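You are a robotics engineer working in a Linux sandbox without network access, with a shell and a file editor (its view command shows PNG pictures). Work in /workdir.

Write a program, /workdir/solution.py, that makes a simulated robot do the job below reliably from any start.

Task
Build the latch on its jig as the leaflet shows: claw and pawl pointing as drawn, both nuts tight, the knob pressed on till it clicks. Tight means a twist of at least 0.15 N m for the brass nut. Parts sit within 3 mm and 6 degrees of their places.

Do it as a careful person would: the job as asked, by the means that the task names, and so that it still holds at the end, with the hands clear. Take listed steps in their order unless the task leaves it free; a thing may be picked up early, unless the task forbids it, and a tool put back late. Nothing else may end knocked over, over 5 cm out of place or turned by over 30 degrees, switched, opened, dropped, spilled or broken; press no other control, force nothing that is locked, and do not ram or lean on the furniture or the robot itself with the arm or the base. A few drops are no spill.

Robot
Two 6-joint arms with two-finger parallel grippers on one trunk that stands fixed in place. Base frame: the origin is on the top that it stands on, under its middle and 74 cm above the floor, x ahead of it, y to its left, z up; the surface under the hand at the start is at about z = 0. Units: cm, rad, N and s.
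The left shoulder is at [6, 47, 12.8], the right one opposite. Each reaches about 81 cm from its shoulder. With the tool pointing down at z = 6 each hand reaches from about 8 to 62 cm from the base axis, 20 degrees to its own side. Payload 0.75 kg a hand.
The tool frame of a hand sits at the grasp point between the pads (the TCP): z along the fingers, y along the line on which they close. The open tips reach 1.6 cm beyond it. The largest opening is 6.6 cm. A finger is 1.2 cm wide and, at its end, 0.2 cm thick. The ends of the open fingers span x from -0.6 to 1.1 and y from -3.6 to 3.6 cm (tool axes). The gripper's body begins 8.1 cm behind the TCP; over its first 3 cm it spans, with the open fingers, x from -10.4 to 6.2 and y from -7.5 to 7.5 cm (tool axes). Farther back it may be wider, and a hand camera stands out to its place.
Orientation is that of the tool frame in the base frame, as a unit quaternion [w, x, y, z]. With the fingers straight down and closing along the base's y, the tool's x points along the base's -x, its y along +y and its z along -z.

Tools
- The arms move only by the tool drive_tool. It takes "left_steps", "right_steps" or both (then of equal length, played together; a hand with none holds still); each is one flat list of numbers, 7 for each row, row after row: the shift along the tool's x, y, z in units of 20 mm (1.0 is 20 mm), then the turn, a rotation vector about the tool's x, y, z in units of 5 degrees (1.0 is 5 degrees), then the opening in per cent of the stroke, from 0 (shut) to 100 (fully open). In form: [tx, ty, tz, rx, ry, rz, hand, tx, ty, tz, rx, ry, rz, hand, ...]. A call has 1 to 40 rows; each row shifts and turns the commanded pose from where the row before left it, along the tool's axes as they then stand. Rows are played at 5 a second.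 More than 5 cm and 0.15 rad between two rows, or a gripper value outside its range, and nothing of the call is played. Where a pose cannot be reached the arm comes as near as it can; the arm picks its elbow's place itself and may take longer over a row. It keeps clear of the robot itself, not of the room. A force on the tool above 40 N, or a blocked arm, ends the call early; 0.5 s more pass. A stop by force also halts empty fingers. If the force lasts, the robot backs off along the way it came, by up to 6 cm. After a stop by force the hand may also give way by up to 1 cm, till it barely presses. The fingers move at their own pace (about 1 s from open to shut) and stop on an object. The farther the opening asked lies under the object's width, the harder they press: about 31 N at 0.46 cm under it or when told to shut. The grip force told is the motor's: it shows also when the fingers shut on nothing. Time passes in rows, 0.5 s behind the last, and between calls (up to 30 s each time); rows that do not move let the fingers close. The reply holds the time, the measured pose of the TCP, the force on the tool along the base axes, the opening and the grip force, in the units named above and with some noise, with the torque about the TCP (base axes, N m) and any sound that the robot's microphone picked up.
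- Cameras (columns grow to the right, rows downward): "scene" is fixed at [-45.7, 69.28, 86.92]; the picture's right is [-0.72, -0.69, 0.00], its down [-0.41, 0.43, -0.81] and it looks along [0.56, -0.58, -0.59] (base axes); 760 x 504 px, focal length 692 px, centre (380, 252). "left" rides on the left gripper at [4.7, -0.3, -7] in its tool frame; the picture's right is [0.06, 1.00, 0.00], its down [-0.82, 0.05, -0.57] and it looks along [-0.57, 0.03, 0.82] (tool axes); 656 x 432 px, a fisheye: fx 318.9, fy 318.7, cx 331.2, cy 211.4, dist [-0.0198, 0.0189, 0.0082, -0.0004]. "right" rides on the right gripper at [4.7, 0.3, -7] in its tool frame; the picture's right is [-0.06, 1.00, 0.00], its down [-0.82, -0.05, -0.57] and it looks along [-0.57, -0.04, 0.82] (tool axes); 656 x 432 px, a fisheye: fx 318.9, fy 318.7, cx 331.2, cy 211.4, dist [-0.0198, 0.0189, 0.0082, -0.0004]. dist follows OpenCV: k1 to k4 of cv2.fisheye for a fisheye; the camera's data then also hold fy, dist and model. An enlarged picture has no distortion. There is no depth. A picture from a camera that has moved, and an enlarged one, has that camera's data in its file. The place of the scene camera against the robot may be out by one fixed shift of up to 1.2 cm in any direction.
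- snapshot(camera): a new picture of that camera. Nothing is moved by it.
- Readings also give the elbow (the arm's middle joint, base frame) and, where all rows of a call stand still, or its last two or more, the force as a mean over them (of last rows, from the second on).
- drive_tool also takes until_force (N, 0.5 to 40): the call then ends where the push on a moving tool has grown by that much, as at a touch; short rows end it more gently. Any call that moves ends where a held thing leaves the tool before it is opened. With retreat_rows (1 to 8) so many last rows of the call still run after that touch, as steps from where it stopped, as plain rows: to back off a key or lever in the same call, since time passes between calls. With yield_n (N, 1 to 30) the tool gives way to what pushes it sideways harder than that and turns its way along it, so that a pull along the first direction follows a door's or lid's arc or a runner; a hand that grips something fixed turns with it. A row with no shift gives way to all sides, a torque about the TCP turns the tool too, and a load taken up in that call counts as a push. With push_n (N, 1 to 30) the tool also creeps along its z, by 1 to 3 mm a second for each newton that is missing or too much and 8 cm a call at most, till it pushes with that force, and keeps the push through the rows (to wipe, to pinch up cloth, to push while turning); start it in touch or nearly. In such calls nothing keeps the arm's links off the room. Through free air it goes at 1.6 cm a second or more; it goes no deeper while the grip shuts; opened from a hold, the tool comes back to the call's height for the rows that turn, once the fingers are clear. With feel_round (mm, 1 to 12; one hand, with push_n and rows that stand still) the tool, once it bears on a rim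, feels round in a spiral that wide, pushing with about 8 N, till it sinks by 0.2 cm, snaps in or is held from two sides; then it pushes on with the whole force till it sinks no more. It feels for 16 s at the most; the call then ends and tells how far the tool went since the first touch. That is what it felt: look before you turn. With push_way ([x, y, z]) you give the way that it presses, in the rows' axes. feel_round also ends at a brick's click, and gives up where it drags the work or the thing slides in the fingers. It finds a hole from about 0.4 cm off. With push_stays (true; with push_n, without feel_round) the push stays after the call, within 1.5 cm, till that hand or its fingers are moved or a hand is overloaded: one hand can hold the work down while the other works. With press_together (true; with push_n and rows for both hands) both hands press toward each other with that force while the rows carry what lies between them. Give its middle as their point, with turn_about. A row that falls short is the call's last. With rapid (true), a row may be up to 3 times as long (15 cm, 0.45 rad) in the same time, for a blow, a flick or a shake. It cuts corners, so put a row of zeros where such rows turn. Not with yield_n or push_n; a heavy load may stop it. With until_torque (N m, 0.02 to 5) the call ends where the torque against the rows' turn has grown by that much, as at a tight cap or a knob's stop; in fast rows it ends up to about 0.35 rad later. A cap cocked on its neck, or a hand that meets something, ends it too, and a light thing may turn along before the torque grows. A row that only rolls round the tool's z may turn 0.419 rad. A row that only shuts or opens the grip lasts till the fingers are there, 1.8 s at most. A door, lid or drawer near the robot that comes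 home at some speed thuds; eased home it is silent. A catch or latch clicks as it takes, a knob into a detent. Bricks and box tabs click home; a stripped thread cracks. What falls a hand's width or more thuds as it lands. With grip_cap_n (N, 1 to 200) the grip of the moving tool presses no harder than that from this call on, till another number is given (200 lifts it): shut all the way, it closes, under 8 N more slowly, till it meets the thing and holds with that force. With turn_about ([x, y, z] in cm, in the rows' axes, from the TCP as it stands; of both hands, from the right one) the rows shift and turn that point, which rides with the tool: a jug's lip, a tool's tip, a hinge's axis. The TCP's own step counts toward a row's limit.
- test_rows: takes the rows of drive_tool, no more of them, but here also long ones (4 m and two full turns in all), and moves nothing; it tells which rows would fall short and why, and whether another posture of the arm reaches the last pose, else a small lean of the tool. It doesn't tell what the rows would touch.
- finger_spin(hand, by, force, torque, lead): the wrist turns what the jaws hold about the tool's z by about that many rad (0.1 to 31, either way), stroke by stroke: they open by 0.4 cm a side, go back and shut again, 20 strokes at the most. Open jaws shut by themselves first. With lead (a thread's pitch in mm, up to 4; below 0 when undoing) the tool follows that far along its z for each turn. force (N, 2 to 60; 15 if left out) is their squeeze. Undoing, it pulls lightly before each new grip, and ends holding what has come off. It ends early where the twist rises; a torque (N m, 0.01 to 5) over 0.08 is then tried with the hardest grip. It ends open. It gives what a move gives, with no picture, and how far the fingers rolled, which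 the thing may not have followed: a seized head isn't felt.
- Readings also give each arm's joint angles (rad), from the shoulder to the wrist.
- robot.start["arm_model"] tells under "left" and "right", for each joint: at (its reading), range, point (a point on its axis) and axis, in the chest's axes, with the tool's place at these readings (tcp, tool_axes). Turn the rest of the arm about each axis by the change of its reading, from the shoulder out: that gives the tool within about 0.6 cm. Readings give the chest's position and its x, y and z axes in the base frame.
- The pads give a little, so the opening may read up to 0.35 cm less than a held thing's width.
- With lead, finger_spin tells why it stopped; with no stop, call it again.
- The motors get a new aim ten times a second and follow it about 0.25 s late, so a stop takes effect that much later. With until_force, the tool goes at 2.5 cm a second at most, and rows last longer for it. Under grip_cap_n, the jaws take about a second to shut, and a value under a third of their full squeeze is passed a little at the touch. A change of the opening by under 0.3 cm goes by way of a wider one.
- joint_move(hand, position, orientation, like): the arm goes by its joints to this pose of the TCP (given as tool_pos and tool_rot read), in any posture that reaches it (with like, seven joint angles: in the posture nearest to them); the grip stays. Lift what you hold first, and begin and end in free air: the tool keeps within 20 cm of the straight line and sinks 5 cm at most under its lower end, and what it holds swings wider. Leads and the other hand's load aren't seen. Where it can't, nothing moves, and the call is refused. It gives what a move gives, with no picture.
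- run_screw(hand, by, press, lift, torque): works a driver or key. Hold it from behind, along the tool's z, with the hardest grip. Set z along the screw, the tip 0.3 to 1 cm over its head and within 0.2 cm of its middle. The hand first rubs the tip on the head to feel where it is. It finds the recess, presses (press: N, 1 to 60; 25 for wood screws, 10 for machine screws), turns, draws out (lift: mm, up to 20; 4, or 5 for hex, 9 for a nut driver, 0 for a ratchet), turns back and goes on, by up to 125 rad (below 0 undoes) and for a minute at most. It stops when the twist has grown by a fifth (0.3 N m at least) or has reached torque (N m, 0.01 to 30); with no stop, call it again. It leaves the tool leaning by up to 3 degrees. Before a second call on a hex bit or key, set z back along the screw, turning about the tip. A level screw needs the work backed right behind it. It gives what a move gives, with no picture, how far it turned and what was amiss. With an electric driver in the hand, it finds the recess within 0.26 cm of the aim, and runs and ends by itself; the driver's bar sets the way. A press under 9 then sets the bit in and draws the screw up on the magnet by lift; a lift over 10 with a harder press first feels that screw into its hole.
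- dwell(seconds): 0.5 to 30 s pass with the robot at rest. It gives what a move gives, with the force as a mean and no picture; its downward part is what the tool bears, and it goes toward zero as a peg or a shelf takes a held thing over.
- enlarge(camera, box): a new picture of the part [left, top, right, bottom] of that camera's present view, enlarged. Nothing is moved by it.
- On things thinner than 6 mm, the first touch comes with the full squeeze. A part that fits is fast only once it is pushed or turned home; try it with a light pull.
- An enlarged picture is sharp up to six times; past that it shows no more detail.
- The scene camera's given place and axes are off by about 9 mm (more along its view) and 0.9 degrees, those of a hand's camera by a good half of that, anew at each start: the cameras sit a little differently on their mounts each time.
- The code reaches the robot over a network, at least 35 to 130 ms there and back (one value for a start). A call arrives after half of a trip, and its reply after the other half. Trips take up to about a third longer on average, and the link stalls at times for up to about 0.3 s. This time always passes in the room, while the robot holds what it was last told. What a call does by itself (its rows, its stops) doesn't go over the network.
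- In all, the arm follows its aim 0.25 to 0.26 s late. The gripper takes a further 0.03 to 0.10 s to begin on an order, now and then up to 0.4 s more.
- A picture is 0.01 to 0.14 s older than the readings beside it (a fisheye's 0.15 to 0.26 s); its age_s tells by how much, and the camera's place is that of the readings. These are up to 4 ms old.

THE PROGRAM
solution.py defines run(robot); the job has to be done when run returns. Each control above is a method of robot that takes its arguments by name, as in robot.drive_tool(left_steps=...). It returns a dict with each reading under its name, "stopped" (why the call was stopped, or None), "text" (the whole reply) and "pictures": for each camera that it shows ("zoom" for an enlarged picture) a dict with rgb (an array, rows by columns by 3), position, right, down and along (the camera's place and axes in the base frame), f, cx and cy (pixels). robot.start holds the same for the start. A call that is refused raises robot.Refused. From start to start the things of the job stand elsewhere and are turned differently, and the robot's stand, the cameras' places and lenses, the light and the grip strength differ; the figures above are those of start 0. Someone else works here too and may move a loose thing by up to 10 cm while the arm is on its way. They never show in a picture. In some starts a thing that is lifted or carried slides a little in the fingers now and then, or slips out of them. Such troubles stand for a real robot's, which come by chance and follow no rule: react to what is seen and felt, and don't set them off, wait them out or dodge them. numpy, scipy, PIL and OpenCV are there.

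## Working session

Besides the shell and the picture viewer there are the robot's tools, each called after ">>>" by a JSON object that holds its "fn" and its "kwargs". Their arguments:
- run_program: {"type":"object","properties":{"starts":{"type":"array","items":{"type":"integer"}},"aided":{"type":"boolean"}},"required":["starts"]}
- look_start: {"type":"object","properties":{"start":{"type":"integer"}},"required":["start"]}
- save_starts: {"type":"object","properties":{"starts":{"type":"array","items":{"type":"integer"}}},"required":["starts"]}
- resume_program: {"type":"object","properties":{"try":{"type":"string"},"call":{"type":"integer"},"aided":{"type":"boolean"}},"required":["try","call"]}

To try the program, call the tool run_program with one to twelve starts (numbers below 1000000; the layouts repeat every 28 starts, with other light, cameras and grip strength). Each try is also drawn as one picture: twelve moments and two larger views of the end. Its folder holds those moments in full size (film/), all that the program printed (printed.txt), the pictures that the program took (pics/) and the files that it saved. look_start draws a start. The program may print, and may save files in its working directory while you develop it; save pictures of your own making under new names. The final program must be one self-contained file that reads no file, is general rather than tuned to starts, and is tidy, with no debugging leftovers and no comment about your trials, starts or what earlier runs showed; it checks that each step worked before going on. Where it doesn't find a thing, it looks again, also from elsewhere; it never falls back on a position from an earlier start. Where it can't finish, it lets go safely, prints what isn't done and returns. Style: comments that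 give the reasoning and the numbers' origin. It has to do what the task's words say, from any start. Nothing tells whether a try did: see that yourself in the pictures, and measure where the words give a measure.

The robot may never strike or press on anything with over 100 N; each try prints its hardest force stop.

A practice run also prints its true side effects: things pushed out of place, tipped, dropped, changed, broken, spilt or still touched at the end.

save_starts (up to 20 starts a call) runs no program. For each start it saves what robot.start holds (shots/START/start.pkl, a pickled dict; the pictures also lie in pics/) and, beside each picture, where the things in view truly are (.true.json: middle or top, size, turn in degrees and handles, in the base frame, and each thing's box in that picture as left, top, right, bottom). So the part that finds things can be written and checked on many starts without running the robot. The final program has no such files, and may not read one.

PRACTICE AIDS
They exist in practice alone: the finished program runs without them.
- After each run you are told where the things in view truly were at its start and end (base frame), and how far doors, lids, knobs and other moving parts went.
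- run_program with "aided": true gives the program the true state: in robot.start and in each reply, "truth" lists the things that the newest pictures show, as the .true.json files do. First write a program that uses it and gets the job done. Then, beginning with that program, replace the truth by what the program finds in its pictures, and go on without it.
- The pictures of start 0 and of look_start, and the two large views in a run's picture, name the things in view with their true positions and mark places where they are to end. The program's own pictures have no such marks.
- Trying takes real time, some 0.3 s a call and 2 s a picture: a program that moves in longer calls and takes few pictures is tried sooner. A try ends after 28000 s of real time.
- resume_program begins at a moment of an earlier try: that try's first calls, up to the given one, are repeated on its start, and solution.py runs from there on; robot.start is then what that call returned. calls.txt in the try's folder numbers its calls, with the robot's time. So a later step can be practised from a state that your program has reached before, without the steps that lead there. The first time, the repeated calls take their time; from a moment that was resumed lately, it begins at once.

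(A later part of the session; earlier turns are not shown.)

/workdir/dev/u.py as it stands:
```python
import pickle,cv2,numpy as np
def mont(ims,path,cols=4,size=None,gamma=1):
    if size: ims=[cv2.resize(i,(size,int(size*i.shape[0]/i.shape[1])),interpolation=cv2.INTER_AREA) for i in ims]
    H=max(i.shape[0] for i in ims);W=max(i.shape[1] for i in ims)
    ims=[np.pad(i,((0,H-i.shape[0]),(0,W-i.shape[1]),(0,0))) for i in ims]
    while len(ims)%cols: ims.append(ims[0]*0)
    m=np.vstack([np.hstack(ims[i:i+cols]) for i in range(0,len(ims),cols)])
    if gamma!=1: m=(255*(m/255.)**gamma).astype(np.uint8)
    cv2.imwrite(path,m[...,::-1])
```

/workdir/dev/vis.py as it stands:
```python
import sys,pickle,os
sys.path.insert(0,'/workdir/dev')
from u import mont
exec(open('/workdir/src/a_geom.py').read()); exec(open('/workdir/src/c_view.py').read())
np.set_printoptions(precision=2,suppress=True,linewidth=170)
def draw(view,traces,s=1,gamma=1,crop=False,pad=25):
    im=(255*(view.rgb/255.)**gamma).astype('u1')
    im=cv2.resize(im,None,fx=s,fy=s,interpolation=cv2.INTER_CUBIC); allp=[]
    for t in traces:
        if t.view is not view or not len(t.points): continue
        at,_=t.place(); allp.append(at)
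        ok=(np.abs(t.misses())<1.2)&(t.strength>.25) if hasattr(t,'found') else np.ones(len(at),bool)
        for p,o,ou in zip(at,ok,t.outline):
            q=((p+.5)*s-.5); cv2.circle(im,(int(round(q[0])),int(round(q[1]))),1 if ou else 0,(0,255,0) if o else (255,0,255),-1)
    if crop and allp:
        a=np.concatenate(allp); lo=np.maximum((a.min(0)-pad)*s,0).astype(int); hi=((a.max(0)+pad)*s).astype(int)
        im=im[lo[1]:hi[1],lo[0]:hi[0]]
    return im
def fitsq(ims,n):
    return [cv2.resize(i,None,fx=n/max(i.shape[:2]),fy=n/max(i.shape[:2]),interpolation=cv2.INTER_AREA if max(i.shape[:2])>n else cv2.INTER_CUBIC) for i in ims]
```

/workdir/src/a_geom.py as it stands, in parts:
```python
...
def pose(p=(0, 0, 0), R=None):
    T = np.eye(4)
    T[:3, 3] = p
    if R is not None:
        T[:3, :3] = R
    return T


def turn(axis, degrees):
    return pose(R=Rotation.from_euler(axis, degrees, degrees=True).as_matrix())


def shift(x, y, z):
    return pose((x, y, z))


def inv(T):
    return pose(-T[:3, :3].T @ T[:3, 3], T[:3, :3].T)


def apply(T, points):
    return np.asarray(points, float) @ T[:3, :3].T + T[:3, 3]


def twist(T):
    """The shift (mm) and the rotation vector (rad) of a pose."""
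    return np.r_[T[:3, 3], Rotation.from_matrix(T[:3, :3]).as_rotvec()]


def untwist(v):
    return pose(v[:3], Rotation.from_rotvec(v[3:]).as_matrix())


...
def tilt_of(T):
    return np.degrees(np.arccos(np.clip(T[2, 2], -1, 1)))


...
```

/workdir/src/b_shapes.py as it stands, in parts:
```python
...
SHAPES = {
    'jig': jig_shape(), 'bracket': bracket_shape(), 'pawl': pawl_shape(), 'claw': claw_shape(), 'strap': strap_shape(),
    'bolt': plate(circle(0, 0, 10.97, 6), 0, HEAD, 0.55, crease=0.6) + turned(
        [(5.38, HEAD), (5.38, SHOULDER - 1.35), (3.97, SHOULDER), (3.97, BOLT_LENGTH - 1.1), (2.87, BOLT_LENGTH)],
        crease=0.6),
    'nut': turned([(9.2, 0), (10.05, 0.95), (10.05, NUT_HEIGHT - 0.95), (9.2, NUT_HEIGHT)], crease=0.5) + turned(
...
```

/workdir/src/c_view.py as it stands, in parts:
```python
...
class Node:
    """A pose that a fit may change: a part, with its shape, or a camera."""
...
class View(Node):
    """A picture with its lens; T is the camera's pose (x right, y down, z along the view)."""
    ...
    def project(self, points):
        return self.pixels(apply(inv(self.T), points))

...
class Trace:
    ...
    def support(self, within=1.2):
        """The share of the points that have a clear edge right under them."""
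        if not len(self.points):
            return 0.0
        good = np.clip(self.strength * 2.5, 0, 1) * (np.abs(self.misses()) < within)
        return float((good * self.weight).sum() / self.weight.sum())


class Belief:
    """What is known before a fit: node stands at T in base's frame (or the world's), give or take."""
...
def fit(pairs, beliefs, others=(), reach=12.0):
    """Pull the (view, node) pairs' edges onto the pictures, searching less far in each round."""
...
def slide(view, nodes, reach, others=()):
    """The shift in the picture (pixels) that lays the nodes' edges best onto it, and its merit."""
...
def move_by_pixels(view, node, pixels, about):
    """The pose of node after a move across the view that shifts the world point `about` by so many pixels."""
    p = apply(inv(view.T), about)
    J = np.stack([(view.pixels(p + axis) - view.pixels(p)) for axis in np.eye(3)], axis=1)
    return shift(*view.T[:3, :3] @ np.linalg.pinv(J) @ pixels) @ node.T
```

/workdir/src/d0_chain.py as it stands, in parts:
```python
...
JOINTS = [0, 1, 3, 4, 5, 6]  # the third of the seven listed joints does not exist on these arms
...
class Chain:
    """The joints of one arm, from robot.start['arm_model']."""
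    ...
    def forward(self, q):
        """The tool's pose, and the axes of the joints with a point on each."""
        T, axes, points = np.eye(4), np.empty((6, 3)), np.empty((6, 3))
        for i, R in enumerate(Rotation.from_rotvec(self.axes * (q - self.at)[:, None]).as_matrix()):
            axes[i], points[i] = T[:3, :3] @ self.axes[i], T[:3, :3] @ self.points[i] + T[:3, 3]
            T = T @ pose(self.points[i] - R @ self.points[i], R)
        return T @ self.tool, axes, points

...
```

```bash
cd /workdir; cat > dev/an2.py <<'E'
from vis import *
exec(open('src/b_shapes.py').read()); exec(open('src/d0_chain.py').read())
out={}
for s in (0,3,4,9,11,6):
    st,J,log,fine=pickle.load(open(f'runs/008_start{s}/cal.pkl','rb'))
    ims=[]; out[s]=[]
    if s==6: continue
    for tag,h,z,r in log:
        if tag!='jig': continue
        v=View(z); best=(-1,)
        c=apply(J,[0,0,20])
        for yw in(-6,-3,0,3,6):
          for sc in(-.08,-.04,0,.04,.08):
            n=Node(shift(*((c-v.T[:3,3])*sc))@J@turn('z',yw),SHAPES['jig']); d,m=slide(v,[n],170)
            if m>best[0]: best=(m,move_by_pixels(v,n,d,c))
        n.T=best[1]; t=fit([(v,n)],[Belief(n,10,4)],reach=24); t=fit([(v,n)],[Belief(n,10,4)],reach=6)
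        ims.append(draw(v,t)); d=twist(inv(J)@n.T)
        print(s,h,'%.2f %.2f'%(best[0],t[0].support()),n.T[:3,3],np.degrees(twist(n.T@inv(J))[3:]),np.sqrt(np.diag(n.covariance))*[1,1,1,57,57,57])
        out[s].append((h,inv(v.told)@n.T,v.told,r,t[0].support(),n.covariance))
    mont(ims,f'view/cal{s}.png',5,380)
pickle.dump(out,open('dev/cal_fit.pkl','wb'))
E
time python3 dev/an2.py
```

```text
0 left 0.57 0.80 [381.12 -75.3    1.35] [-0.6  -0.1   0.44] [0.23 0.14 0.33 0.34 0.31 0.14]
0 left 0.54 0.75 [383.45 -75.62   2.14] [-0.59 -0.29  0.38] [0.31 0.19 0.5  0.33 0.23 0.14]
0 left 0.59 0.75 [381.65 -76.09   2.84] [-1.13 -0.01  0.19] [0.52 0.28 0.29 0.23 0.19 0.2 ]
0 left 0.54 0.77 [378.87 -79.04   1.75] [-1.4   1.03 -0.06] [0.13 0.12 0.31 0.37 0.41 0.12]
0 left 0.56 0.79 [377.97 -76.33   1.16] [0.22 1.04 0.48] [0.11 0.11 0.31 0.34 0.36 0.12]
0 left 0.58 0.81 [380.94 -75.08   1.26] [-0.59 -0.09  0.43] [0.22 0.14 0.33 0.33 0.31 0.14]
0 left 0.50 0.70 [380.05 -75.04   1.36] [-0.91 -0.26  0.32] [0.2  0.27 0.26 0.27 0.23 0.18]
0 right 0.59 0.83 [375.4  -82.76 -10.69] [-0.77  2.93 -2.19] [0.21 0.18 0.34 0.31 0.23 0.15]
0 right 0.57 0.84 [371.74 -84.38 -13.71] [-0.65  2.91 -1.92] [0.27 0.24 0.48 0.32 0.22 0.14]
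0 right 0.52 0.80 [382.2  -82.05 -16.39] [-0.93  2.86 -2.84] [0.49 0.4  0.35 0.25 0.2  0.23]
0 right 0.58 0.91 [370.83 -85.62  -5.72] [-0.82  3.16 -1.38] [0.12 0.14 0.34 0.37 0.29 0.11]
0 right 0.56 0.77 [377.17 -82.92  -7.73] [-0.71  2.29 -2.11] [0.25 0.12 0.29 0.3  0.25 0.14]
0 right 0.56 0.83 [376.32 -81.77 -10.68] [-0.97  3.02 -2.18] [0.12 0.25 0.28 0.29 0.28 0.17]
0 right 0.54 0.82 [377.17 -78.98  -2.24] [ 0.03  2.13 -1.24] [0.37 0.44 0.41 0.32 0.28 0.22]
0 right 0.60 0.80 [374.93 -77.94  -7.62] [-0.78  3.45 -1.62] [0.13 0.15 0.33 0.33 0.28 0.14]
0 right 0.55 0.88 [389.57 -86.32  -8.85] [-0.44  1.97 -2.97] [0.11 0.1  0.29 0.34 0.33 0.11]
0 right 0.58 0.91 [377.53 -69.69  -4.96] [ 0.33  3.43 -1.  ] [0.09 0.08 0.24 0.26 0.31 0.09]
0 right 0.57 0.83 [375.53 -83.04 -10.58] [-0.76  2.9  -2.18] [0.2  0.18 0.33 0.32 0.23 0.15]
0 right 0.52 0.81 [378.14 -80.49 -10.49] [-0.76  2.86 -2.32] [0.28 0.13 0.25 0.28 0.21 0.15]
3 left 0.48 0.83 [ 322.95 -138.38    3.7 ] [ 0.25 -0.54 -1.98] [0.41 0.18 0.24 0.23 0.16 0.19]
3 left 0.52 0.79 [ 329.3  -137.      1.86] [ 0.13 -1.13 -0.82] [0.21 0.19 0.27 0.3  0.25 0.15]
3 right 0.53 0.77 [ 331.46 -125.52   -7.03] [0.59 0.93 3.5 ] [0.21 0.23 0.39 0.39 0.24 0.16]
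3 right 0.53 0.85 [ 331.18 -125.25   -7.1 ] [0.57 0.85 3.25] [0.29 0.26 0.51 0.37 0.24 0.15]
3 right 0.46 0.78 [ 331.92 -119.74   -7.91] [-0.29  0.04  3.4 ] [0.44 0.42 0.36 0.27 0.21 0.23]
3 right 0.60 0.79 [ 329.72 -128.22   -5.48] [1.14 1.69 2.94] [0.13 0.16 0.38 0.44 0.31 0.13]
3 right 0.55 0.83 [ 332.1  -124.38   -8.83] [0.58 1.22 3.46] [0.28 0.14 0.35 0.33 0.26 0.15]
3 right 0.48 0.80 [ 330.13 -125.05   -6.01] [0.26 0.47 3.41] [0.17 0.25 0.38 0.33 0.38 0.19]
3 right 0.56 0.85 [ 329.36 -124.65   -8.59] [0.14 0.75 3.8 ] [0.54 0.47 0.54 0.27 0.3  0.23]
3 right 0.53 0.85 [ 328.47 -123.89   -6.18] [0.07 0.71 3.34] [0.18 0.13 0.4  0.36 0.33 0.13]
3 right 0.55 0.88 [ 337.79 -119.42   -3.58] [-1.38  0.99  2.48] [0.11 0.09 0.26 0.3  0.33 0.09]
3 right 0.51 0.85 [ 326.68 -117.93   -7.3 ] [-0.08 -0.38  3.48] [0.14 0.13 0.37 0.34 0.41 0.13]
3 right 0.52 0.77 [ 331.76 -125.45   -6.99] [0.56 0.95 3.54] [0.21 0.22 0.39 0.39 0.24 0.16]
3 right 0.46 0.73 [ 332.11 -122.89   -8.55] [0.16 0.73 3.74] [0.33 0.2  0.33 0.37 0.24 0.19]
4 left 0.50 0.83 [385.3  -20.86   9.98] [ 2.83 -3.19  2.54] [0.22 0.13 0.25 0.26 0.21 0.13]
4 left 0.50 0.84 [391.08 -15.95   9.27] [ 2.91 -3.3   3.05] [0.32 0.18 0.38 0.3  0.25 0.13]
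4 left 0.38 0.53 [371.29 -35.64   7.32] [ 2.04 -2.55  0.53] [0.7  0.5  0.41 0.3  0.37 0.38]
4 left 0.46 0.88 [385.83 -22.88  14.09] [ 2.13 -3.12  2.92] [0.11 0.22 0.26 0.26 0.27 0.16]
4 left 0.48 0.73 [385.19 -20.41   3.  ] [ 2.49 -2.87  3.08] [0.3  0.15 0.31 0.28 0.22 0.14]
4 left 0.39 0.86 [382.18 -26.71  14.46] [ 1.41 -3.46  2.36] [0.09 0.07 0.18 0.2  0.25 0.08]
4 left 0.56 0.91 [381.55 -14.77   2.73] [ 2.25 -2.1   1.89] [0.08 0.07 0.19 0.23 0.26 0.09]
4 left 0.50 0.86 [385.31 -20.64   9.59] [ 2.88 -3.21  2.55] [0.21 0.13 0.24 0.26 0.21 0.12]
4 left 0.36 0.75 [379.14 -26.84  12.  ] [ 2.14 -3.32  1.74] [0.18 0.26 0.21 0.21 0.17 0.16]
4 right 0.56 0.88 [373.09 -22.83  -2.7 ] [1.01 2.72 3.59] [0.18 0.14 0.27 0.29 0.25 0.13]
4 right 0.51 0.88 [368.74 -20.31  -3.81] [1.13 2.6  4.01] [0.23 0.21 0.4  0.33 0.2  0.14]
4 right 0.56 0.85 [380.5  -26.31  -4.17] [0.49 1.96 2.49] [0.4  0.28 0.25 0.2  0.17 0.18]
4 right 0.52 0.80 [372.38 -23.94  -0.55] [1.09 2.52 3.77] [0.23 0.13 0.28 0.27 0.24 0.13]
4 right 0.53 0.85 [375.33 -22.52  -5.39] [0.77 2.55 3.81] [0.11 0.24 0.27 0.27 0.26 0.16]
4 right 0.49 0.48 [372.95 -25.89   5.87] [-0.51  1.    3.73] [0.52 0.56 0.55 0.33 0.42 0.36]
4 right 0.56 0.89 [377.51 -21.27  -3.1 ] [1.15 2.65 4.66] [0.12 0.13 0.25 0.27 0.22 0.11]
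4 right 0.50 0.92 [378.72 -31.93  -6.26] [-0.02  2.62  3.23] [0.08 0.08 0.23 0.26 0.26 0.08]
4 right 0.63 0.90 [381.55 -20.5    1.63] [1.63 1.38 3.63] [0.1  0.08 0.24 0.28 0.28 0.09]
4 right 0.55 0.88 [373.18 -22.84  -2.84] [1.05 2.68 3.62] [0.18 0.14 0.27 0.3  0.25 0.13]
4 right 0.53 0.76 [377.02 -24.03  -0.86] [1.03 2.28 3.1 ] [0.21 0.09 0.19 0.23 0.16 0.12]
9 left 0.53 0.90 [279.72  42.03   5.28] [-0.1   2.57  0.38] [0.22 0.13 0.25 0.23 0.22 0.11]
9 left 0.57 0.89 [275.62  41.61   3.6 ] [-0.2   2.7  -0.27] [0.31 0.17 0.39 0.26 0.24 0.12]
9 left 0.42 0.45 [297.18  35.54  -7.31] [-2.42 -0.69 -3.21] [0.93 0.61 0.51 0.35 0.28 0.3 ]
9 left 0.55 0.88 [274.68  39.32   9.25] [-0.59  2.86 -1.21] [0.14 0.12 0.32 0.33 0.28 0.11]
9 left 0.43 0.70 [273.22  45.94   0.74] [2.73 1.87 1.75] [0.16 0.4  0.39 0.31 0.29 0.21]
9 left 0.38 0.58 [285.5   31.06   7.97] [ 0.49  0.96 -0.48] [0.22 0.13 0.25 0.29 0.24 0.15]
9 left 0.42 0.51 [277.43  17.85   9.65] [-1.6   0.45 -0.72] [0.33 0.9  0.62 0.43 0.37 0.36]
9 left 0.56 0.90 [264.98  37.42   6.61] [ 0.7   3.7  -0.59] [0.12 0.18 0.25 0.24 0.22 0.13]
9 left 0.50 0.92 [277.31  31.88   3.36] [-1.4   3.87  0.56] [0.07 0.07 0.18 0.23 0.25 0.08]
9 left 0.38 0.66 [267.08  30.27   4.01] [ 0.02  5.5  -0.96] [0.18 0.11 0.5  0.31 0.38 0.12]
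9 left 0.53 0.90 [279.35  42.04   5.01] [-0.09  2.55  0.35] [0.23 0.14 0.26 0.24 0.23 0.12]
9 left 0.44 0.84 [281.01  46.7    0.87] [0.03 2.11 0.87] [0.28 0.31 0.26 0.24 0.22 0.21]
9 right 0.51 0.86 [286.24  18.88 -14.53] [-2.07 -0.94 -1.49] [0.28 0.17 0.36 0.31 0.3  0.15]
9 right 0.53 0.89 [286.37  17.   -16.37] [-1.93 -1.   -1.61] [0.34 0.2  0.51 0.3  0.21 0.13]
9 right 0.52 0.90 [284.27  24.43 -16.35] [-2.15 -1.13 -1.21] [0.6  0.31 0.33 0.23 0.19 0.19]
9 right 0.54 0.82 [284.47  19.36 -13.81] [-2.76 -0.84 -1.55] [0.18 0.08 0.22 0.22 0.2  0.09]
9 right 0.50 0.88 [287.75  17.75 -12.91] [-1.8  -1.37 -1.47] [0.14 0.32 0.33 0.28 0.31 0.22]
9 right 0.58 0.69 [279.49  20.63 -13.07] [-2.2  -1.27 -1.22] [0.31 0.53 0.4  0.31 0.33 0.3 ]
9 right 0.54 0.85 [284.44  17.39 -11.79] [-1.96 -1.26 -1.7 ] [0.16 0.23 0.33 0.32 0.29 0.15]
9 right 0.50 0.93 [290.33  22.59 -11.06] [-2.31 -1.77 -2.15] [0.09 0.08 0.26 0.26 0.27 0.09]
9 right 0.50 0.90 [277.42  22.83 -15.05] [-1.45 -0.92 -1.02] [0.08 0.08 0.23 0.26 0.25 0.09]
9 right 0.49 0.86 [286.15  18.87 -14.6 ] [-2.07 -0.93 -1.48] [0.28 0.17 0.35 0.32 0.3  0.15]
9 right 0.47 0.82 [283.54  22.83 -15.44] [-1.93 -0.73 -1.18] [0.31 0.1  0.27 0.29 0.22 0.15]
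11 left 0.61 0.90 [331.02 -80.76  14.8 ] [-1.94 -2.59 -1.72] [0.17 0.11 0.26 0.29 0.24 0.11]
11 left 0.60 0.88 [334.92 -83.1   16.56] [-2.3  -2.74 -1.69] [0.29 0.17 0.45 0.35 0.22 0.14]
11 left 0.60 0.86 [325.59 -76.25  18.4 ] [-2.26 -2.44 -2.04] [0.35 0.17 0.22 0.18 0.15 0.14]
11 left 0.57 0.90 [321.02 -91.42  16.62] [-3.1  -1.24 -3.31] [0.09 0.08 0.21 0.26 0.3  0.09]
11 left 0.50 0.89 [327.61 -79.63  13.38] [-1.79 -1.4  -0.83] [0.09 0.1  0.25 0.29 0.28 0.1 ]
11 left 0.61 0.89 [331.02 -80.56  14.76] [-1.95 -2.62 -1.73] [0.18 0.11 0.26 0.29 0.24 0.11]
11 left 0.51 0.81 [323.8  -78.54  15.93] [-2.2  -2.26 -2.14] [0.12 0.17 0.18 0.21 0.18 0.13]
11 right 0.58 0.84 [328.39 -65.33  -1.14] [-0.1  -0.15 -2.4 ] [0.32 0.2  0.4  0.38 0.32 0.17]
11 right 0.54 0.82 [329.85 -65.06  -1.16] [ 0.15 -0.15 -2.36] [0.36 0.24 0.55 0.36 0.23 0.16]
11 right 0.55 0.81 [328.41 -64.44   2.19] [ 0.25  0.24 -2.25] [0.57 0.37 0.37 0.26 0.2  0.23]
11 right 0.55 0.79 [328.33 -65.99  -3.51] [-0.04 -0.14 -2.28] [0.15 0.16 0.41 0.46 0.33 0.13]
11 right 0.50 0.77 [326.63 -68.18  -1.2 ] [-0.74 -0.33 -2.26] [0.32 0.14 0.36 0.31 0.26 0.15]
11 right 0.52 0.80 [331.4  -65.27  -2.12] [ 0.39 -0.34 -2.39] [0.17 0.33 0.41 0.35 0.39 0.22]
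11 right 0.53 0.75 [325.94 -70.15  -3.38] [-0.55 -0.79 -2.29] [0.36 0.54 0.44 0.34 0.27 0.23]
11 right 0.51 0.86 [332.08 -67.22  -2.65] [ 0.3  -0.06 -2.6 ] [0.2  0.17 0.43 0.34 0.41 0.15]
11 right 0.47 0.83 [328.16 -69.68  -1.89] [ 0.79 -0.38 -1.83] [0.11 0.09 0.27 0.3  0.32 0.1 ]
11 right 0.53 0.86 [333.1  -69.76  -2.8 ] [ 0.45 -0.04 -2.59] [0.12 0.09 0.27 0.3  0.38 0.1 ]
11 right 0.56 0.84 [328.48 -64.92  -1.23] [-0.07 -0.13 -2.38] [0.31 0.19 0.4  0.38 0.31 0.17]
11 right 0.40 0.79 [327.09 -65.76  -0.13] [-0.18 -0.08 -2.32] [0.37 0.13 0.3  0.35 0.24 0.18]
real	1m10.984s
user	2m6.471s
sys	0m1.032s
```

```bash
cd /workdir; cat > dev/an3.py <<'E'
from vis import *
from scipy.optimize import least_squares
exec(open('src/b_shapes.py').read()); exec(open('src/d0_chain.py').read())
out=pickle.load(open('dev/cal_fit.pkl','rb'))
def rd(r,h):
    w,x,y,z=r[h+'_tool_rot']; return pose(np.array(r[h+'_tool_pos'])*10,Rotation.from_quat([x,y,z,w]).as_matrix())
def grav(K,q):
    T,ax,pt=K.forward(q)
    masses=[(0.8,(pt[1]+pt[2])/2,2),(0.7,(pt[2]+pt[4])/2,4),(0.8,apply(T,[0,0,-110]),6)]
    tau=np.zeros(6)
    for m,c,n in masses:
        for j in range(n): tau[j]+=np.cross(c-pt[j],[0,0,-9.8*m/1000])@ax[j]
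    return tau
for s in (0,3,4,9,11):
    st=pickle.load(open(f'runs/008_start{s}/cal.pkl','rb'))[0]
    for h in('left','right'):
        D=[d for d in out[s] if d[0]==h and d[4]>.72]
        if len(D)<7: continue
        K=Chain(st,h)
        Q=[np.array(d[3][h+'_joint angles'])[JOINTS] for d in D]; G=[grav(K,q) for q in Q]
        Tr=[rd(d[3],h) for d in D]; M=[inv(t)@d[2] for t,d in zip(Tr,D)]
        F=[K.forward(q)[0] for q in Q]; J0=D[0][2]@D[0][1]
        W=[np.linalg.cholesky(np.linalg.inv(d[5]+np.diag([.1,.1,.1,.001,.001,.001])**2)).T for d in D]
        def res(x,sig,raw=False):
            o=[]
            for q,g,t,m,f,d,w in zip(Q,G,Tr,M,F,D,W):
                T=K.forward(q+x[6:12]+x[18:24]*g)[0]@inv(f)@t@m@untwist(x[12:18])
                e=twist(inv(J0@untwist(x[:6]))@T@d[1]); o.append(e if raw else w@e)
            return np.array(o) if raw else np.r_[np.concatenate(o),x/sig]
        for nm,sag in(('off',1e-6),('sag',.02)):
            sig=np.r_[[50]*3,[.2]*3,[.03]*6,[3]*3,[.01]*3,[sag]*6]
            r=least_squares(res,np.zeros(24),args=(sig,),x_scale=sig); x=r.x; e=res(x,sig,True); Jf=J0@untwist(x[:6])
            print(s,h,nm,len(D),'rms',np.sqrt((e**2).mean(0))*[1,1,1,57,57,57],'off',np.degrees(x[6:12]),'mount',x[12:15],np.degrees(x[15:18]),'sag',x[18:]*1000,'jig z %.1f tilt %.1f'%(Jf[2,3],tilt_of(Jf)))
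E
time python3 dev/an3.py
```

```text
0 right off 12 rms [0.23 0.18 0.26 0.17 0.21 0.1 ] off [ 0.07  0.64 -0.5  -1.44 -2.   -0.28] mount [-2.51  6.27 -6.4 ] [-0.38  0.2   0.24] sag [ 0.  0. -0.  0. -0. -0.] jig z -1.5 tilt 0.4
0 right sag 12 rms [0.19 0.16 0.24 0.16 0.23 0.1 ] off [ 0.07  0.97 -0.41 -1.42 -1.98 -0.22] mount [-2.58  5.86 -5.97] [-0.37  0.23  0.2 ] sag [ 0.    0.32 -0.17  9.09  3.    0.  ] jig z -6.5 tilt 0.9
3 right off 12 rms [0.41 0.28 0.37 0.19 0.2  0.1 ] off [ 0.    0.33  0.69  1.27 -0.88  2.58] mount [ 6.22  6.81 -6.62] [ 0.42 -0.19  0.1 ] sag [ 0. -0.  0. -0. -0. -0.] jig z -4.0 tilt 0.6
3 right sag 12 rms [0.41 0.28 0.4  0.19 0.2  0.1 ] off [ 0.    0.51  0.51  1.26 -0.91  2.6 ] mount [ 6.19  6.81 -6.69] [ 0.4  -0.18  0.1 ] sag [ 0.   -0.35  0.5  -2.91 -1.34 -0.04] jig z -4.0 tilt 0.6
4 left off 8 rms [0.64 0.33 0.81 0.33 0.28 0.05] off [-0.24  1.86  0.38  4.58 -0.52 -0.45] mount [ 0.54 -5.57  7.71] [-0.35 -0.27 -0.14] sag [-0.  0.  0. -0.  0. -0.] jig z -18.7 tilt 2.0
4 left sag 8 rms [0.56 0.26 0.84 0.21 0.25 0.05] off [-0.25  0.01  1.08  4.57 -0.65 -0.43] mount [ 0.55 -5.81  9.15] [-0.27 -0.3  -0.14] sag [-0.   -0.47 -3.87 -7.49 10.19 -0.12] jig z 1.4 tilt 0.5
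4 right off 10 rms [0.11 0.15 0.29 0.15 0.08 0.07] off [ 0.18  0.09 -0.35 -2.76 -0.4   0.81] mount [-2.59  1.96 -3.27] [-0.05 -0.12  0.08] sag [-0.  0.  0.  0. -0. -0.] jig z 2.6 tilt 0.1
4 right sag 10 rms [0.1  0.15 0.28 0.15 0.08 0.07] off [ 0.18  0.58 -0.65 -2.76 -0.38  0.81] mount [-2.58  1.96 -3.52] [-0.05 -0.12  0.08] sag [ 0.   -0.05  1.33  1.81  0.02 -0.01] jig z -1.4 tilt 0.4
9 left off 7 rms [0.14 0.28 0.23 0.26 0.24 0.1 ] off [ 0.01  0.89 -0.12 -3.38 -1.4  -1.1 ] mount [-3.41  3.13  5.66] [ 0.18 -0.69 -0.2 ] sag [ 0.  0.  0. -0.  0. -0.] jig z -2.5 tilt 0.6
9 left sag 7 rms [0.11 0.22 0.17 0.26 0.22 0.12] off [ 0.01 -0.79  0.16 -3.47 -1.37 -1.23] mount [-3.11  3.33  5.53] [ 0.18 -0.72 -0.22] sag [ 0.    0.83  0.06 -4.82  0.14 -0.02] jig z 8.0 tilt 0.7
9 right off 10 rms [0.28 0.21 0.42 0.14 0.23 0.05] off [-0.05 -0.22 -0.61  1.2  -1.07  1.04] mount [ 3.07  4.37 -8.9 ] [-0.07 -0.02  0.02] sag [-0. -0. -0. -0.  0. -0.] jig z 2.2 tilt 0.2
9 right sag 10 rms [0.3  0.2  0.42 0.12 0.22 0.05] off [-0.05 -0.41 -0.49  1.2  -1.21  1.01] mount [ 3.09  3.86 -7.62] [-0.03 -0.03  0.  ] sag [-0.   -0.24 -0.53  2.46  6.03  0.  ] jig z 3.6 tilt 0.4
11 left off 7 rms [0.19 0.08 0.23 0.14 0.14 0.03] off [-0.12  1.3  -0.24  1.08  2.81 -0.29] mount [-2.64 -2.85  9.8 ] [ 0.01 -0.48 -0.25] sag [-0.  0.  0. -0.  0.  0.] jig z -9.9 tilt 1.2
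11 left sag 7 rms [0.17 0.08 0.22 0.12 0.16 0.04] off [-0.12 -0.06 -0.23  1.09  2.9  -0.31] mount [-2.49 -1.93  8.31] [ 0.02 -0.51 -0.25] sag [  0.     0.15  -0.36 -11.24  -4.79   0.02] jig z 5.7 tilt 0.1
11 right off 12 rms [0.25 0.22 0.34 0.14 0.18 0.08] off [-0.01  0.25  0.09  0.14  0.77 -1.01] mount [-3.65 -1.07 -4.25] [-0.38 -0.1  -0.13] sag [-0. -0. -0.  0. -0.  0.] jig z -1.3 tilt 0.3
11 right sag 12 rms [0.25 0.23 0.33 0.14 0.18 0.08] off [-0.01  0.21  0.23  0.15  0.79 -1.  ] mount [-3.67 -1.01 -4.24] [-0.38 -0.09 -0.13] sag [-0.   -0.05 -0.91 -0.5  -0.16  0.06] jig z -0.6 tilt 0.2
real	0m17.050s
user	0m16.731s
sys	0m0.309s
```

```bash
cd /workdir; cat > dev/f1.py <<'E'
from vis import *
st,L2=pickle.load(open('runs/007_start1/look2.pkl','rb'))
for i,e in enumerate(L2): print(i,e[0],e[1],np.round(e[3]['f']),e[3]['rgb'].shape, type(e[2]), e[2].get('left_opening') if isinstance(e[2],dict) else e[2], len(e))
ims=[e[3]['rgb'] for e in L2 if e[0] not in('bracket','jig','leaflet')]
print(len(ims)); mont(ims,'view/a.png',5,380,gamma=.5)
for s in range(0,28,4):
    d=pickle.load(open(f'shots/{s}/start.pkl','rb')); print(d['chest position'],d['chest axes'],d['pictures']['left']['right'],d['pictures']['left']['position'])
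E
python3 dev/f1.py
```

```text
0 bracket left 972.0 (656, 656, 3) <class 'list'> [231, 111, 431, 311] 5
1 bracket left 972.0 (656, 656, 3) <class 'list'> [231, 111, 431, 311] 5
2 bracket left 972.0 (656, 656, 3) <class 'list'> [231, 111, 431, 311] 5
3 bracket left 972.0 (656, 656, 3) <class 'list'> [231, 111, 431, 311] 5
4 bracket left 972.0 (656, 656, 3) <class 'list'> [231, 111, 431, 311] 5
5 bracket left 972.0 (656, 656, 3) <class 'list'> [231, 111, 431, 311] 5
6 jig left 825.0 (656, 656, 3) <class 'list'> [216, 96, 446, 326] 5
7 jig left 825.0 (656, 656, 3) <class 'list'> [216, 96, 446, 326] 5
8 jig left 825.0 (656, 656, 3) <class 'list'> [216, 96, 446, 326] 5
9 jig left 825.0 (656, 656, 3) <class 'list'> [216, 96, 446, 326] 5
10 jig left 825.0 (656, 656, 3) <class 'list'> [216, 96, 446, 326] 5
11 jig left 825.0 (656, 656, 3) <class 'list'> [216, 96, 446, 326] 5
12 leaflet right 709.0 (656, 656, 3) <class 'list'> [201, 81, 461, 341] 5
13 leaflet right 1340.0 (656, 656, 3) <class 'list'> [256, 136, 406, 286] 5
14 full100 left 319.0 (432, 656, 3) <class 'NoneType'> None 5
15 fing100 left 378.0 (656, 656, 3) <class 'list'> [131, 11, 531, 411] 5
16 full100 right 319.0 (432, 656, 3) <class 'NoneType'> None 5
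17 fing100 right 378.0 (656, 656, 3) <class 'list'> [131, 11, 531, 411] 5
18 full50 left 319.0 (432, 656, 3) <class 'NoneType'> None 5
19 fing50 left 378.0 (656, 656, 3) <class 'list'> [131, 11, 531, 411] 5
20 full50 right 319.0 (432, 656, 3) <class 'NoneType'> None 5
21 fing50 right 378.0 (656, 656, 3) <class 'list'> [131, 11, 531, 411] 5
22 full25 left 319.0 (432, 656, 3) <class 'NoneType'> None 5
23 fing25 left 745.0 (656, 656, 3) <class 'list'> [206, 86, 456, 336] 5
24 full25 right 319.0 (432, 656, 3) <class 'NoneType'> None 5
25 fing25 right 745.0 (656, 656, 3) <class 'list'> [206, 86, 456, 336] 5
26 full0 left 319.0 (432, 656, 3) <class 'NoneType'> None 5
27 fing0 left 745.0 (656, 656, 3) <class 'list'> [206, 86, 456, 336] 5
28 full0 right 319.0 (432, 656, 3) <class 'NoneType'> None 5
29 fing0 right 745.0 (656, 656, 3) <class 'list'> [206, 86, 456, 336] 5
30 big left 153.0 (656, 656, 3) <class 'list'> [0, 0, 656, 432] 5
31 corner left 893.0 (656, 656, 3) <class 'list'> [500, 20, 600, 120] 5
32 flat left 953.0 (656, 656, 3) <class 'list'> [200, 100, 400, 150] 5
33 hand left 709.0 (656, 656, 3) <class 'list'> [201, 81, 461, 341] 5
34 hand left 709.0 (656, 656, 3) <class 'list'> [201, 81, 461, 341] 5
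35 hand left 709.0 (656, 656, 3) <class 'list'> [201, 81, 461, 341] 5
36 hand left 709.0 (656, 656, 3) <class 'list'> [201, 81, 461, 341] 5
23
[0.0, -0.0, 12.8] [[1.0, 0.0004, 0.0], [-0.0004, 1.0, 0.0], [0.0, 0.0, 1.0]] [-0.06  1.    0.01] [29.98  6.18 28.87]
[-0.0, -0.0, 12.79] [[1.0, 0.0004, 0.0], [-0.0004, 1.0, 0.0], [0.0, 0.0, 1.0]] [-0.06  1.    0.01] [31.97 19.68 28.98]
[-0.01, 0.01, 12.79] [[1.0, 0.0, 0.0], [0.0, 1.0, 0.0], [0.0, 0.0, 1.0]] [-0.05  1.    0.02] [24.18  0.03 28.79]
[0.01, -0.0, 12.82] [[1.0, 0.0, 0.0], [0.0, 1.0, 0.0], [0.0, 0.0, 1.0]] [-0.06  1.    0.  ] [34.98 46.62 32.62]
[-0.0, -0.01, 12.79] [[1.0, 0.0004, 0.0], [-0.0004, 1.0, 0.0], [0.0, 0.0, 1.0]] [-0.06  1.    0.01] [28.98  9.46 32.87]
[0.0, 0.01, 12.82] [[1.0, 0.0004, 0.0], [-0.0004, 1.0, 0.0], [0.0, 0.0, 1.0]] [-0.06  1.    0.  ] [34.88 46.64 27.4 ]
[-0.01, -0.0, 12.81] [[1.0, 0.0004, 0.0], [-0.0004, 1.0, 0.0], [0.0, 0.0, 1.0]] [-0.06  1.    0.01] [28.76 10.77 28.92]
```

View /workdir/view/a.png

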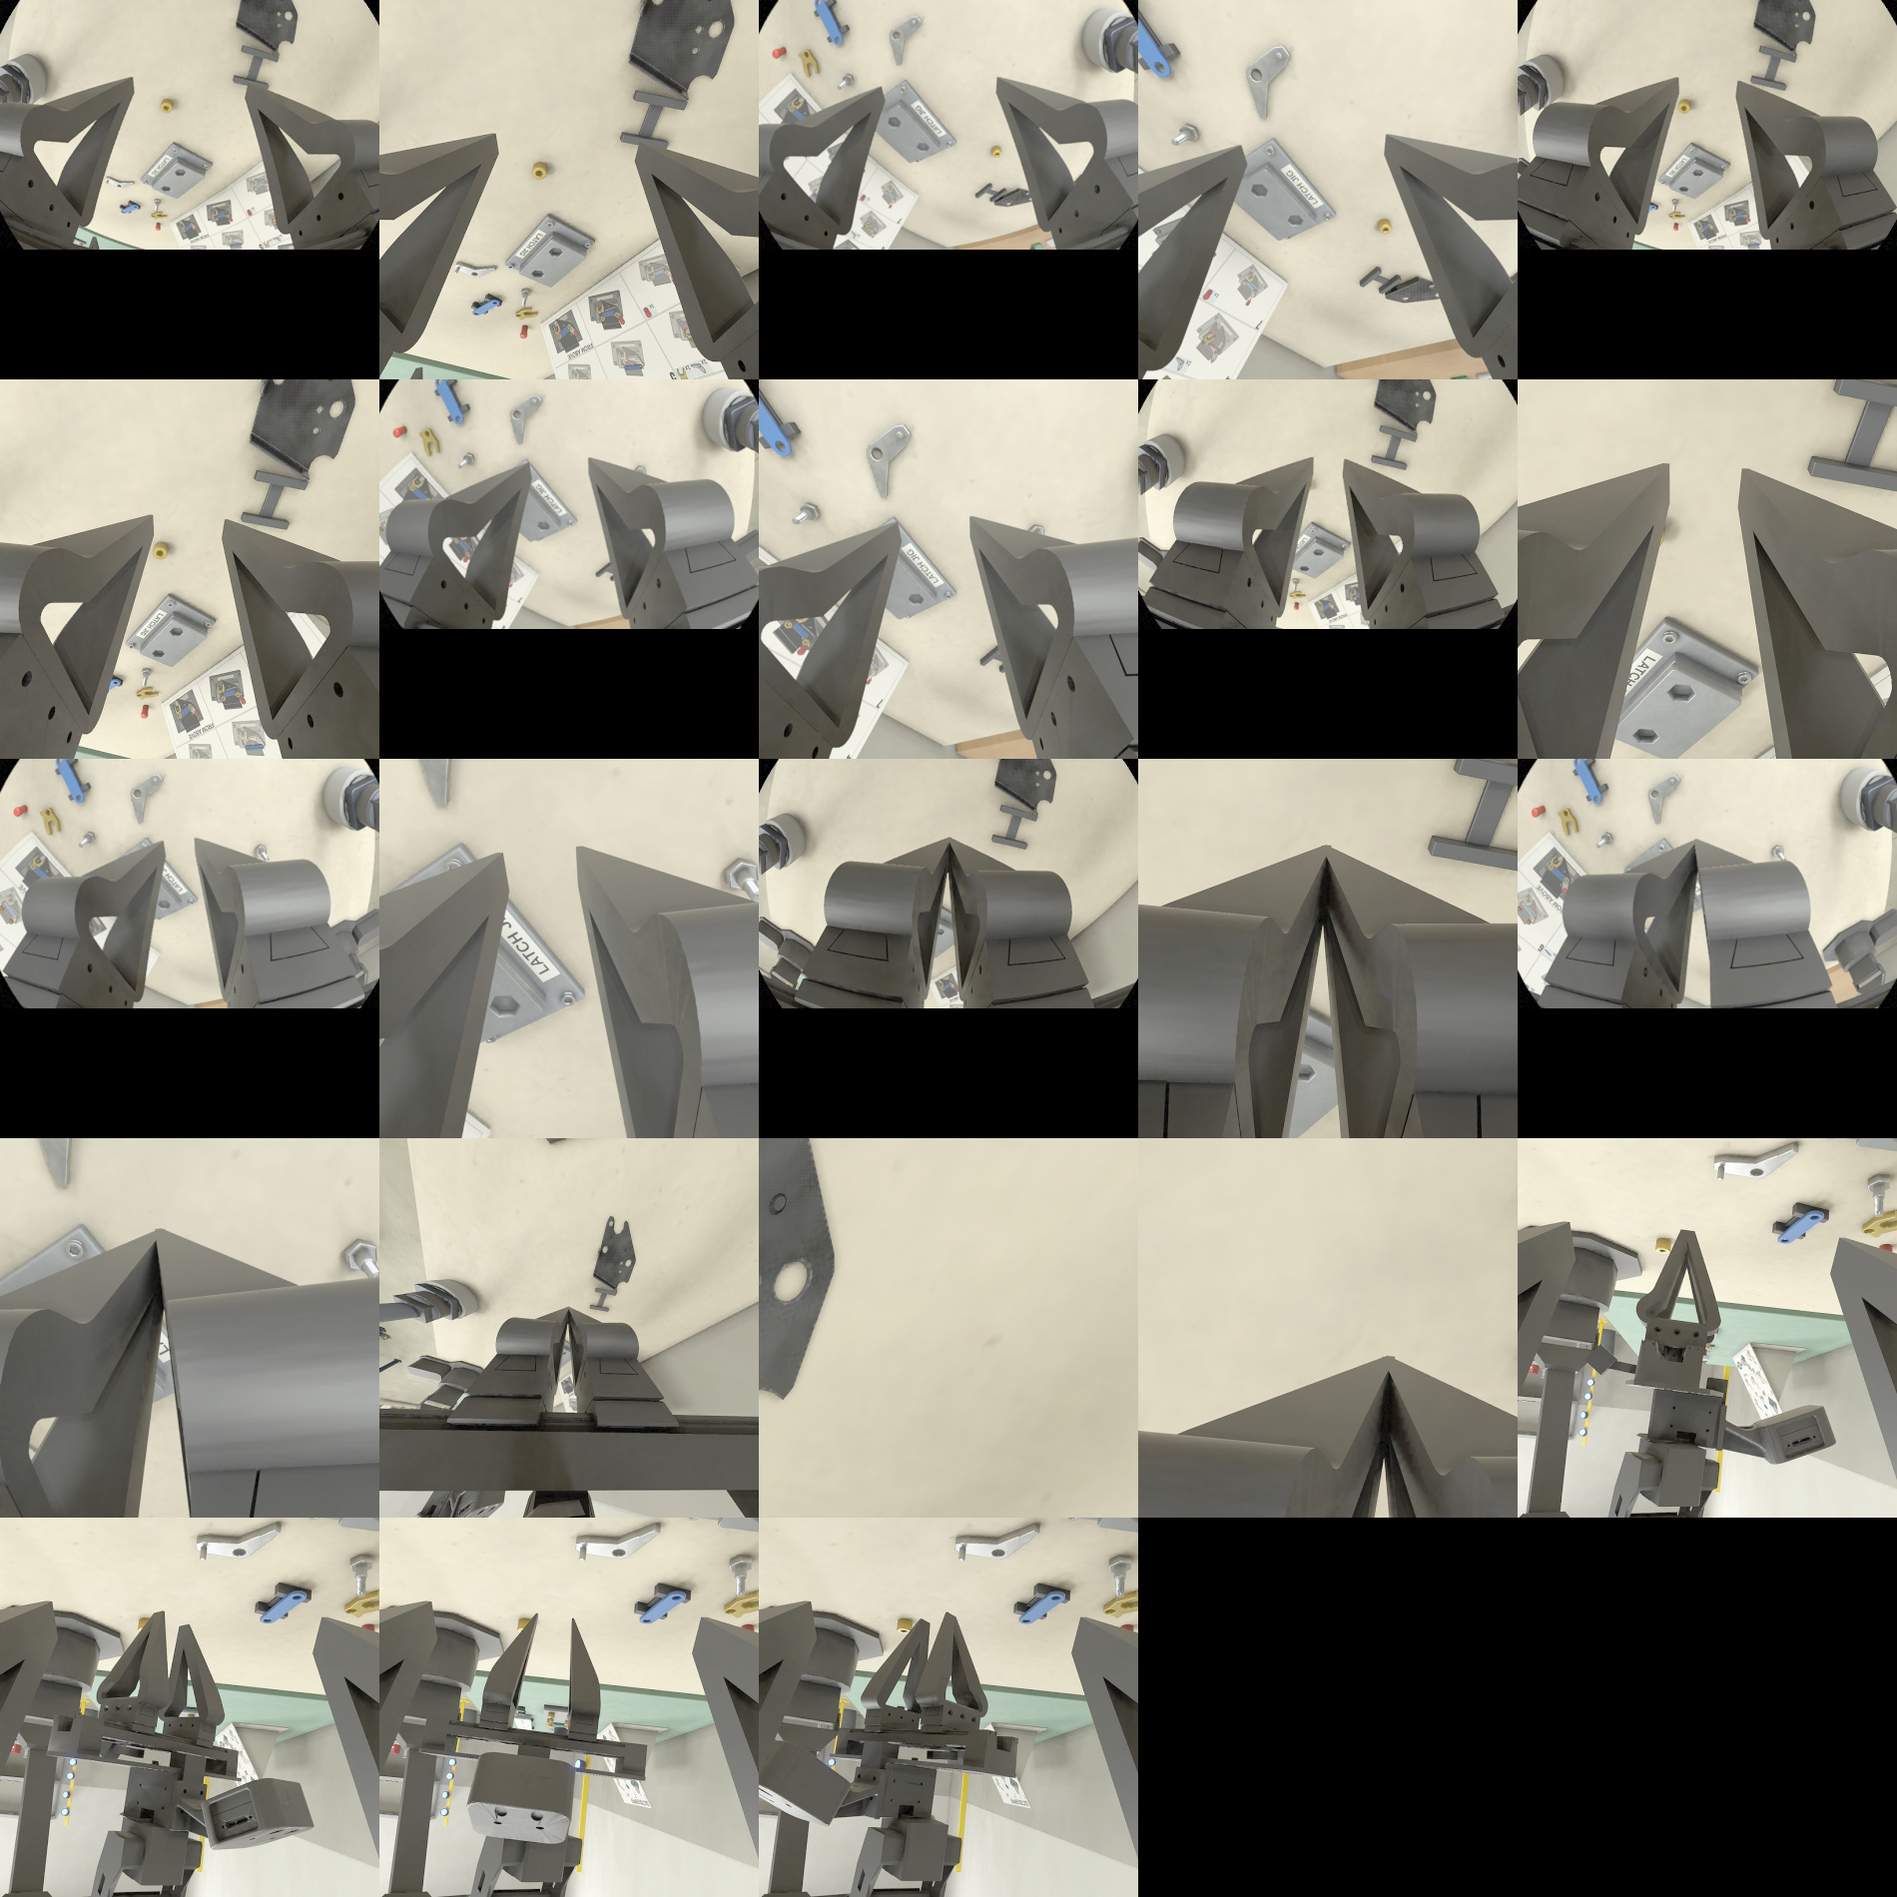

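```bash
cd /workdir; cat > dev/f2.py <<'E'
from ba import *
def rd(r,h):
    w,x,y,z=r[h+'_tool_rot']; return pose(np.array(r[h+'_tool_pos'])*10,Rotation.from_quat([x,y,z,w]).as_matrix())
ims=[]
for e in L2[33:37]:
    r=e[4]; v=View(e[3]); T=rd(r,'right'); print(r['right_opening'],twist(inv(v.T)@T))
    im=(255*(v.rgb/255.)**.5).astype('u1'); c=v.project(apply(T,[0,0,-40])); 
    x0,y0=int(c[0]-150),int(c[1]-150)
    im=cv2.resize(im[y0:y0+300,x0:x0+300],None,fx=3,fy=3,interpolation=cv2.INTER_CUBIC)
    for k in range(0,900,150): cv2.putText(im,str(k//3+x0),(k,12),0,.45,(255,0,0)); cv2.putText(im,str(k//3+y0),(0,k+12),0,.45,(255,0,0)); im[k,::4]=255,0,0; im[::4,k]=255,0,0
    ims.append(im)
mont(ims,'view/a.png',2)
E
python3 dev/f2.py
```

```text
2.61 [ -5.39 -40.99 309.43  -0.02   1.95  -2.38]
2.61 [ -5.16 -40.98 310.21   0.67  -1.57   1.96]
2.61 [ -4.92 -42.74 311.09   1.07  -1.06   1.37]
2.61 [ -5.16 -43.05 311.88   1.3   -0.53   0.73]
```

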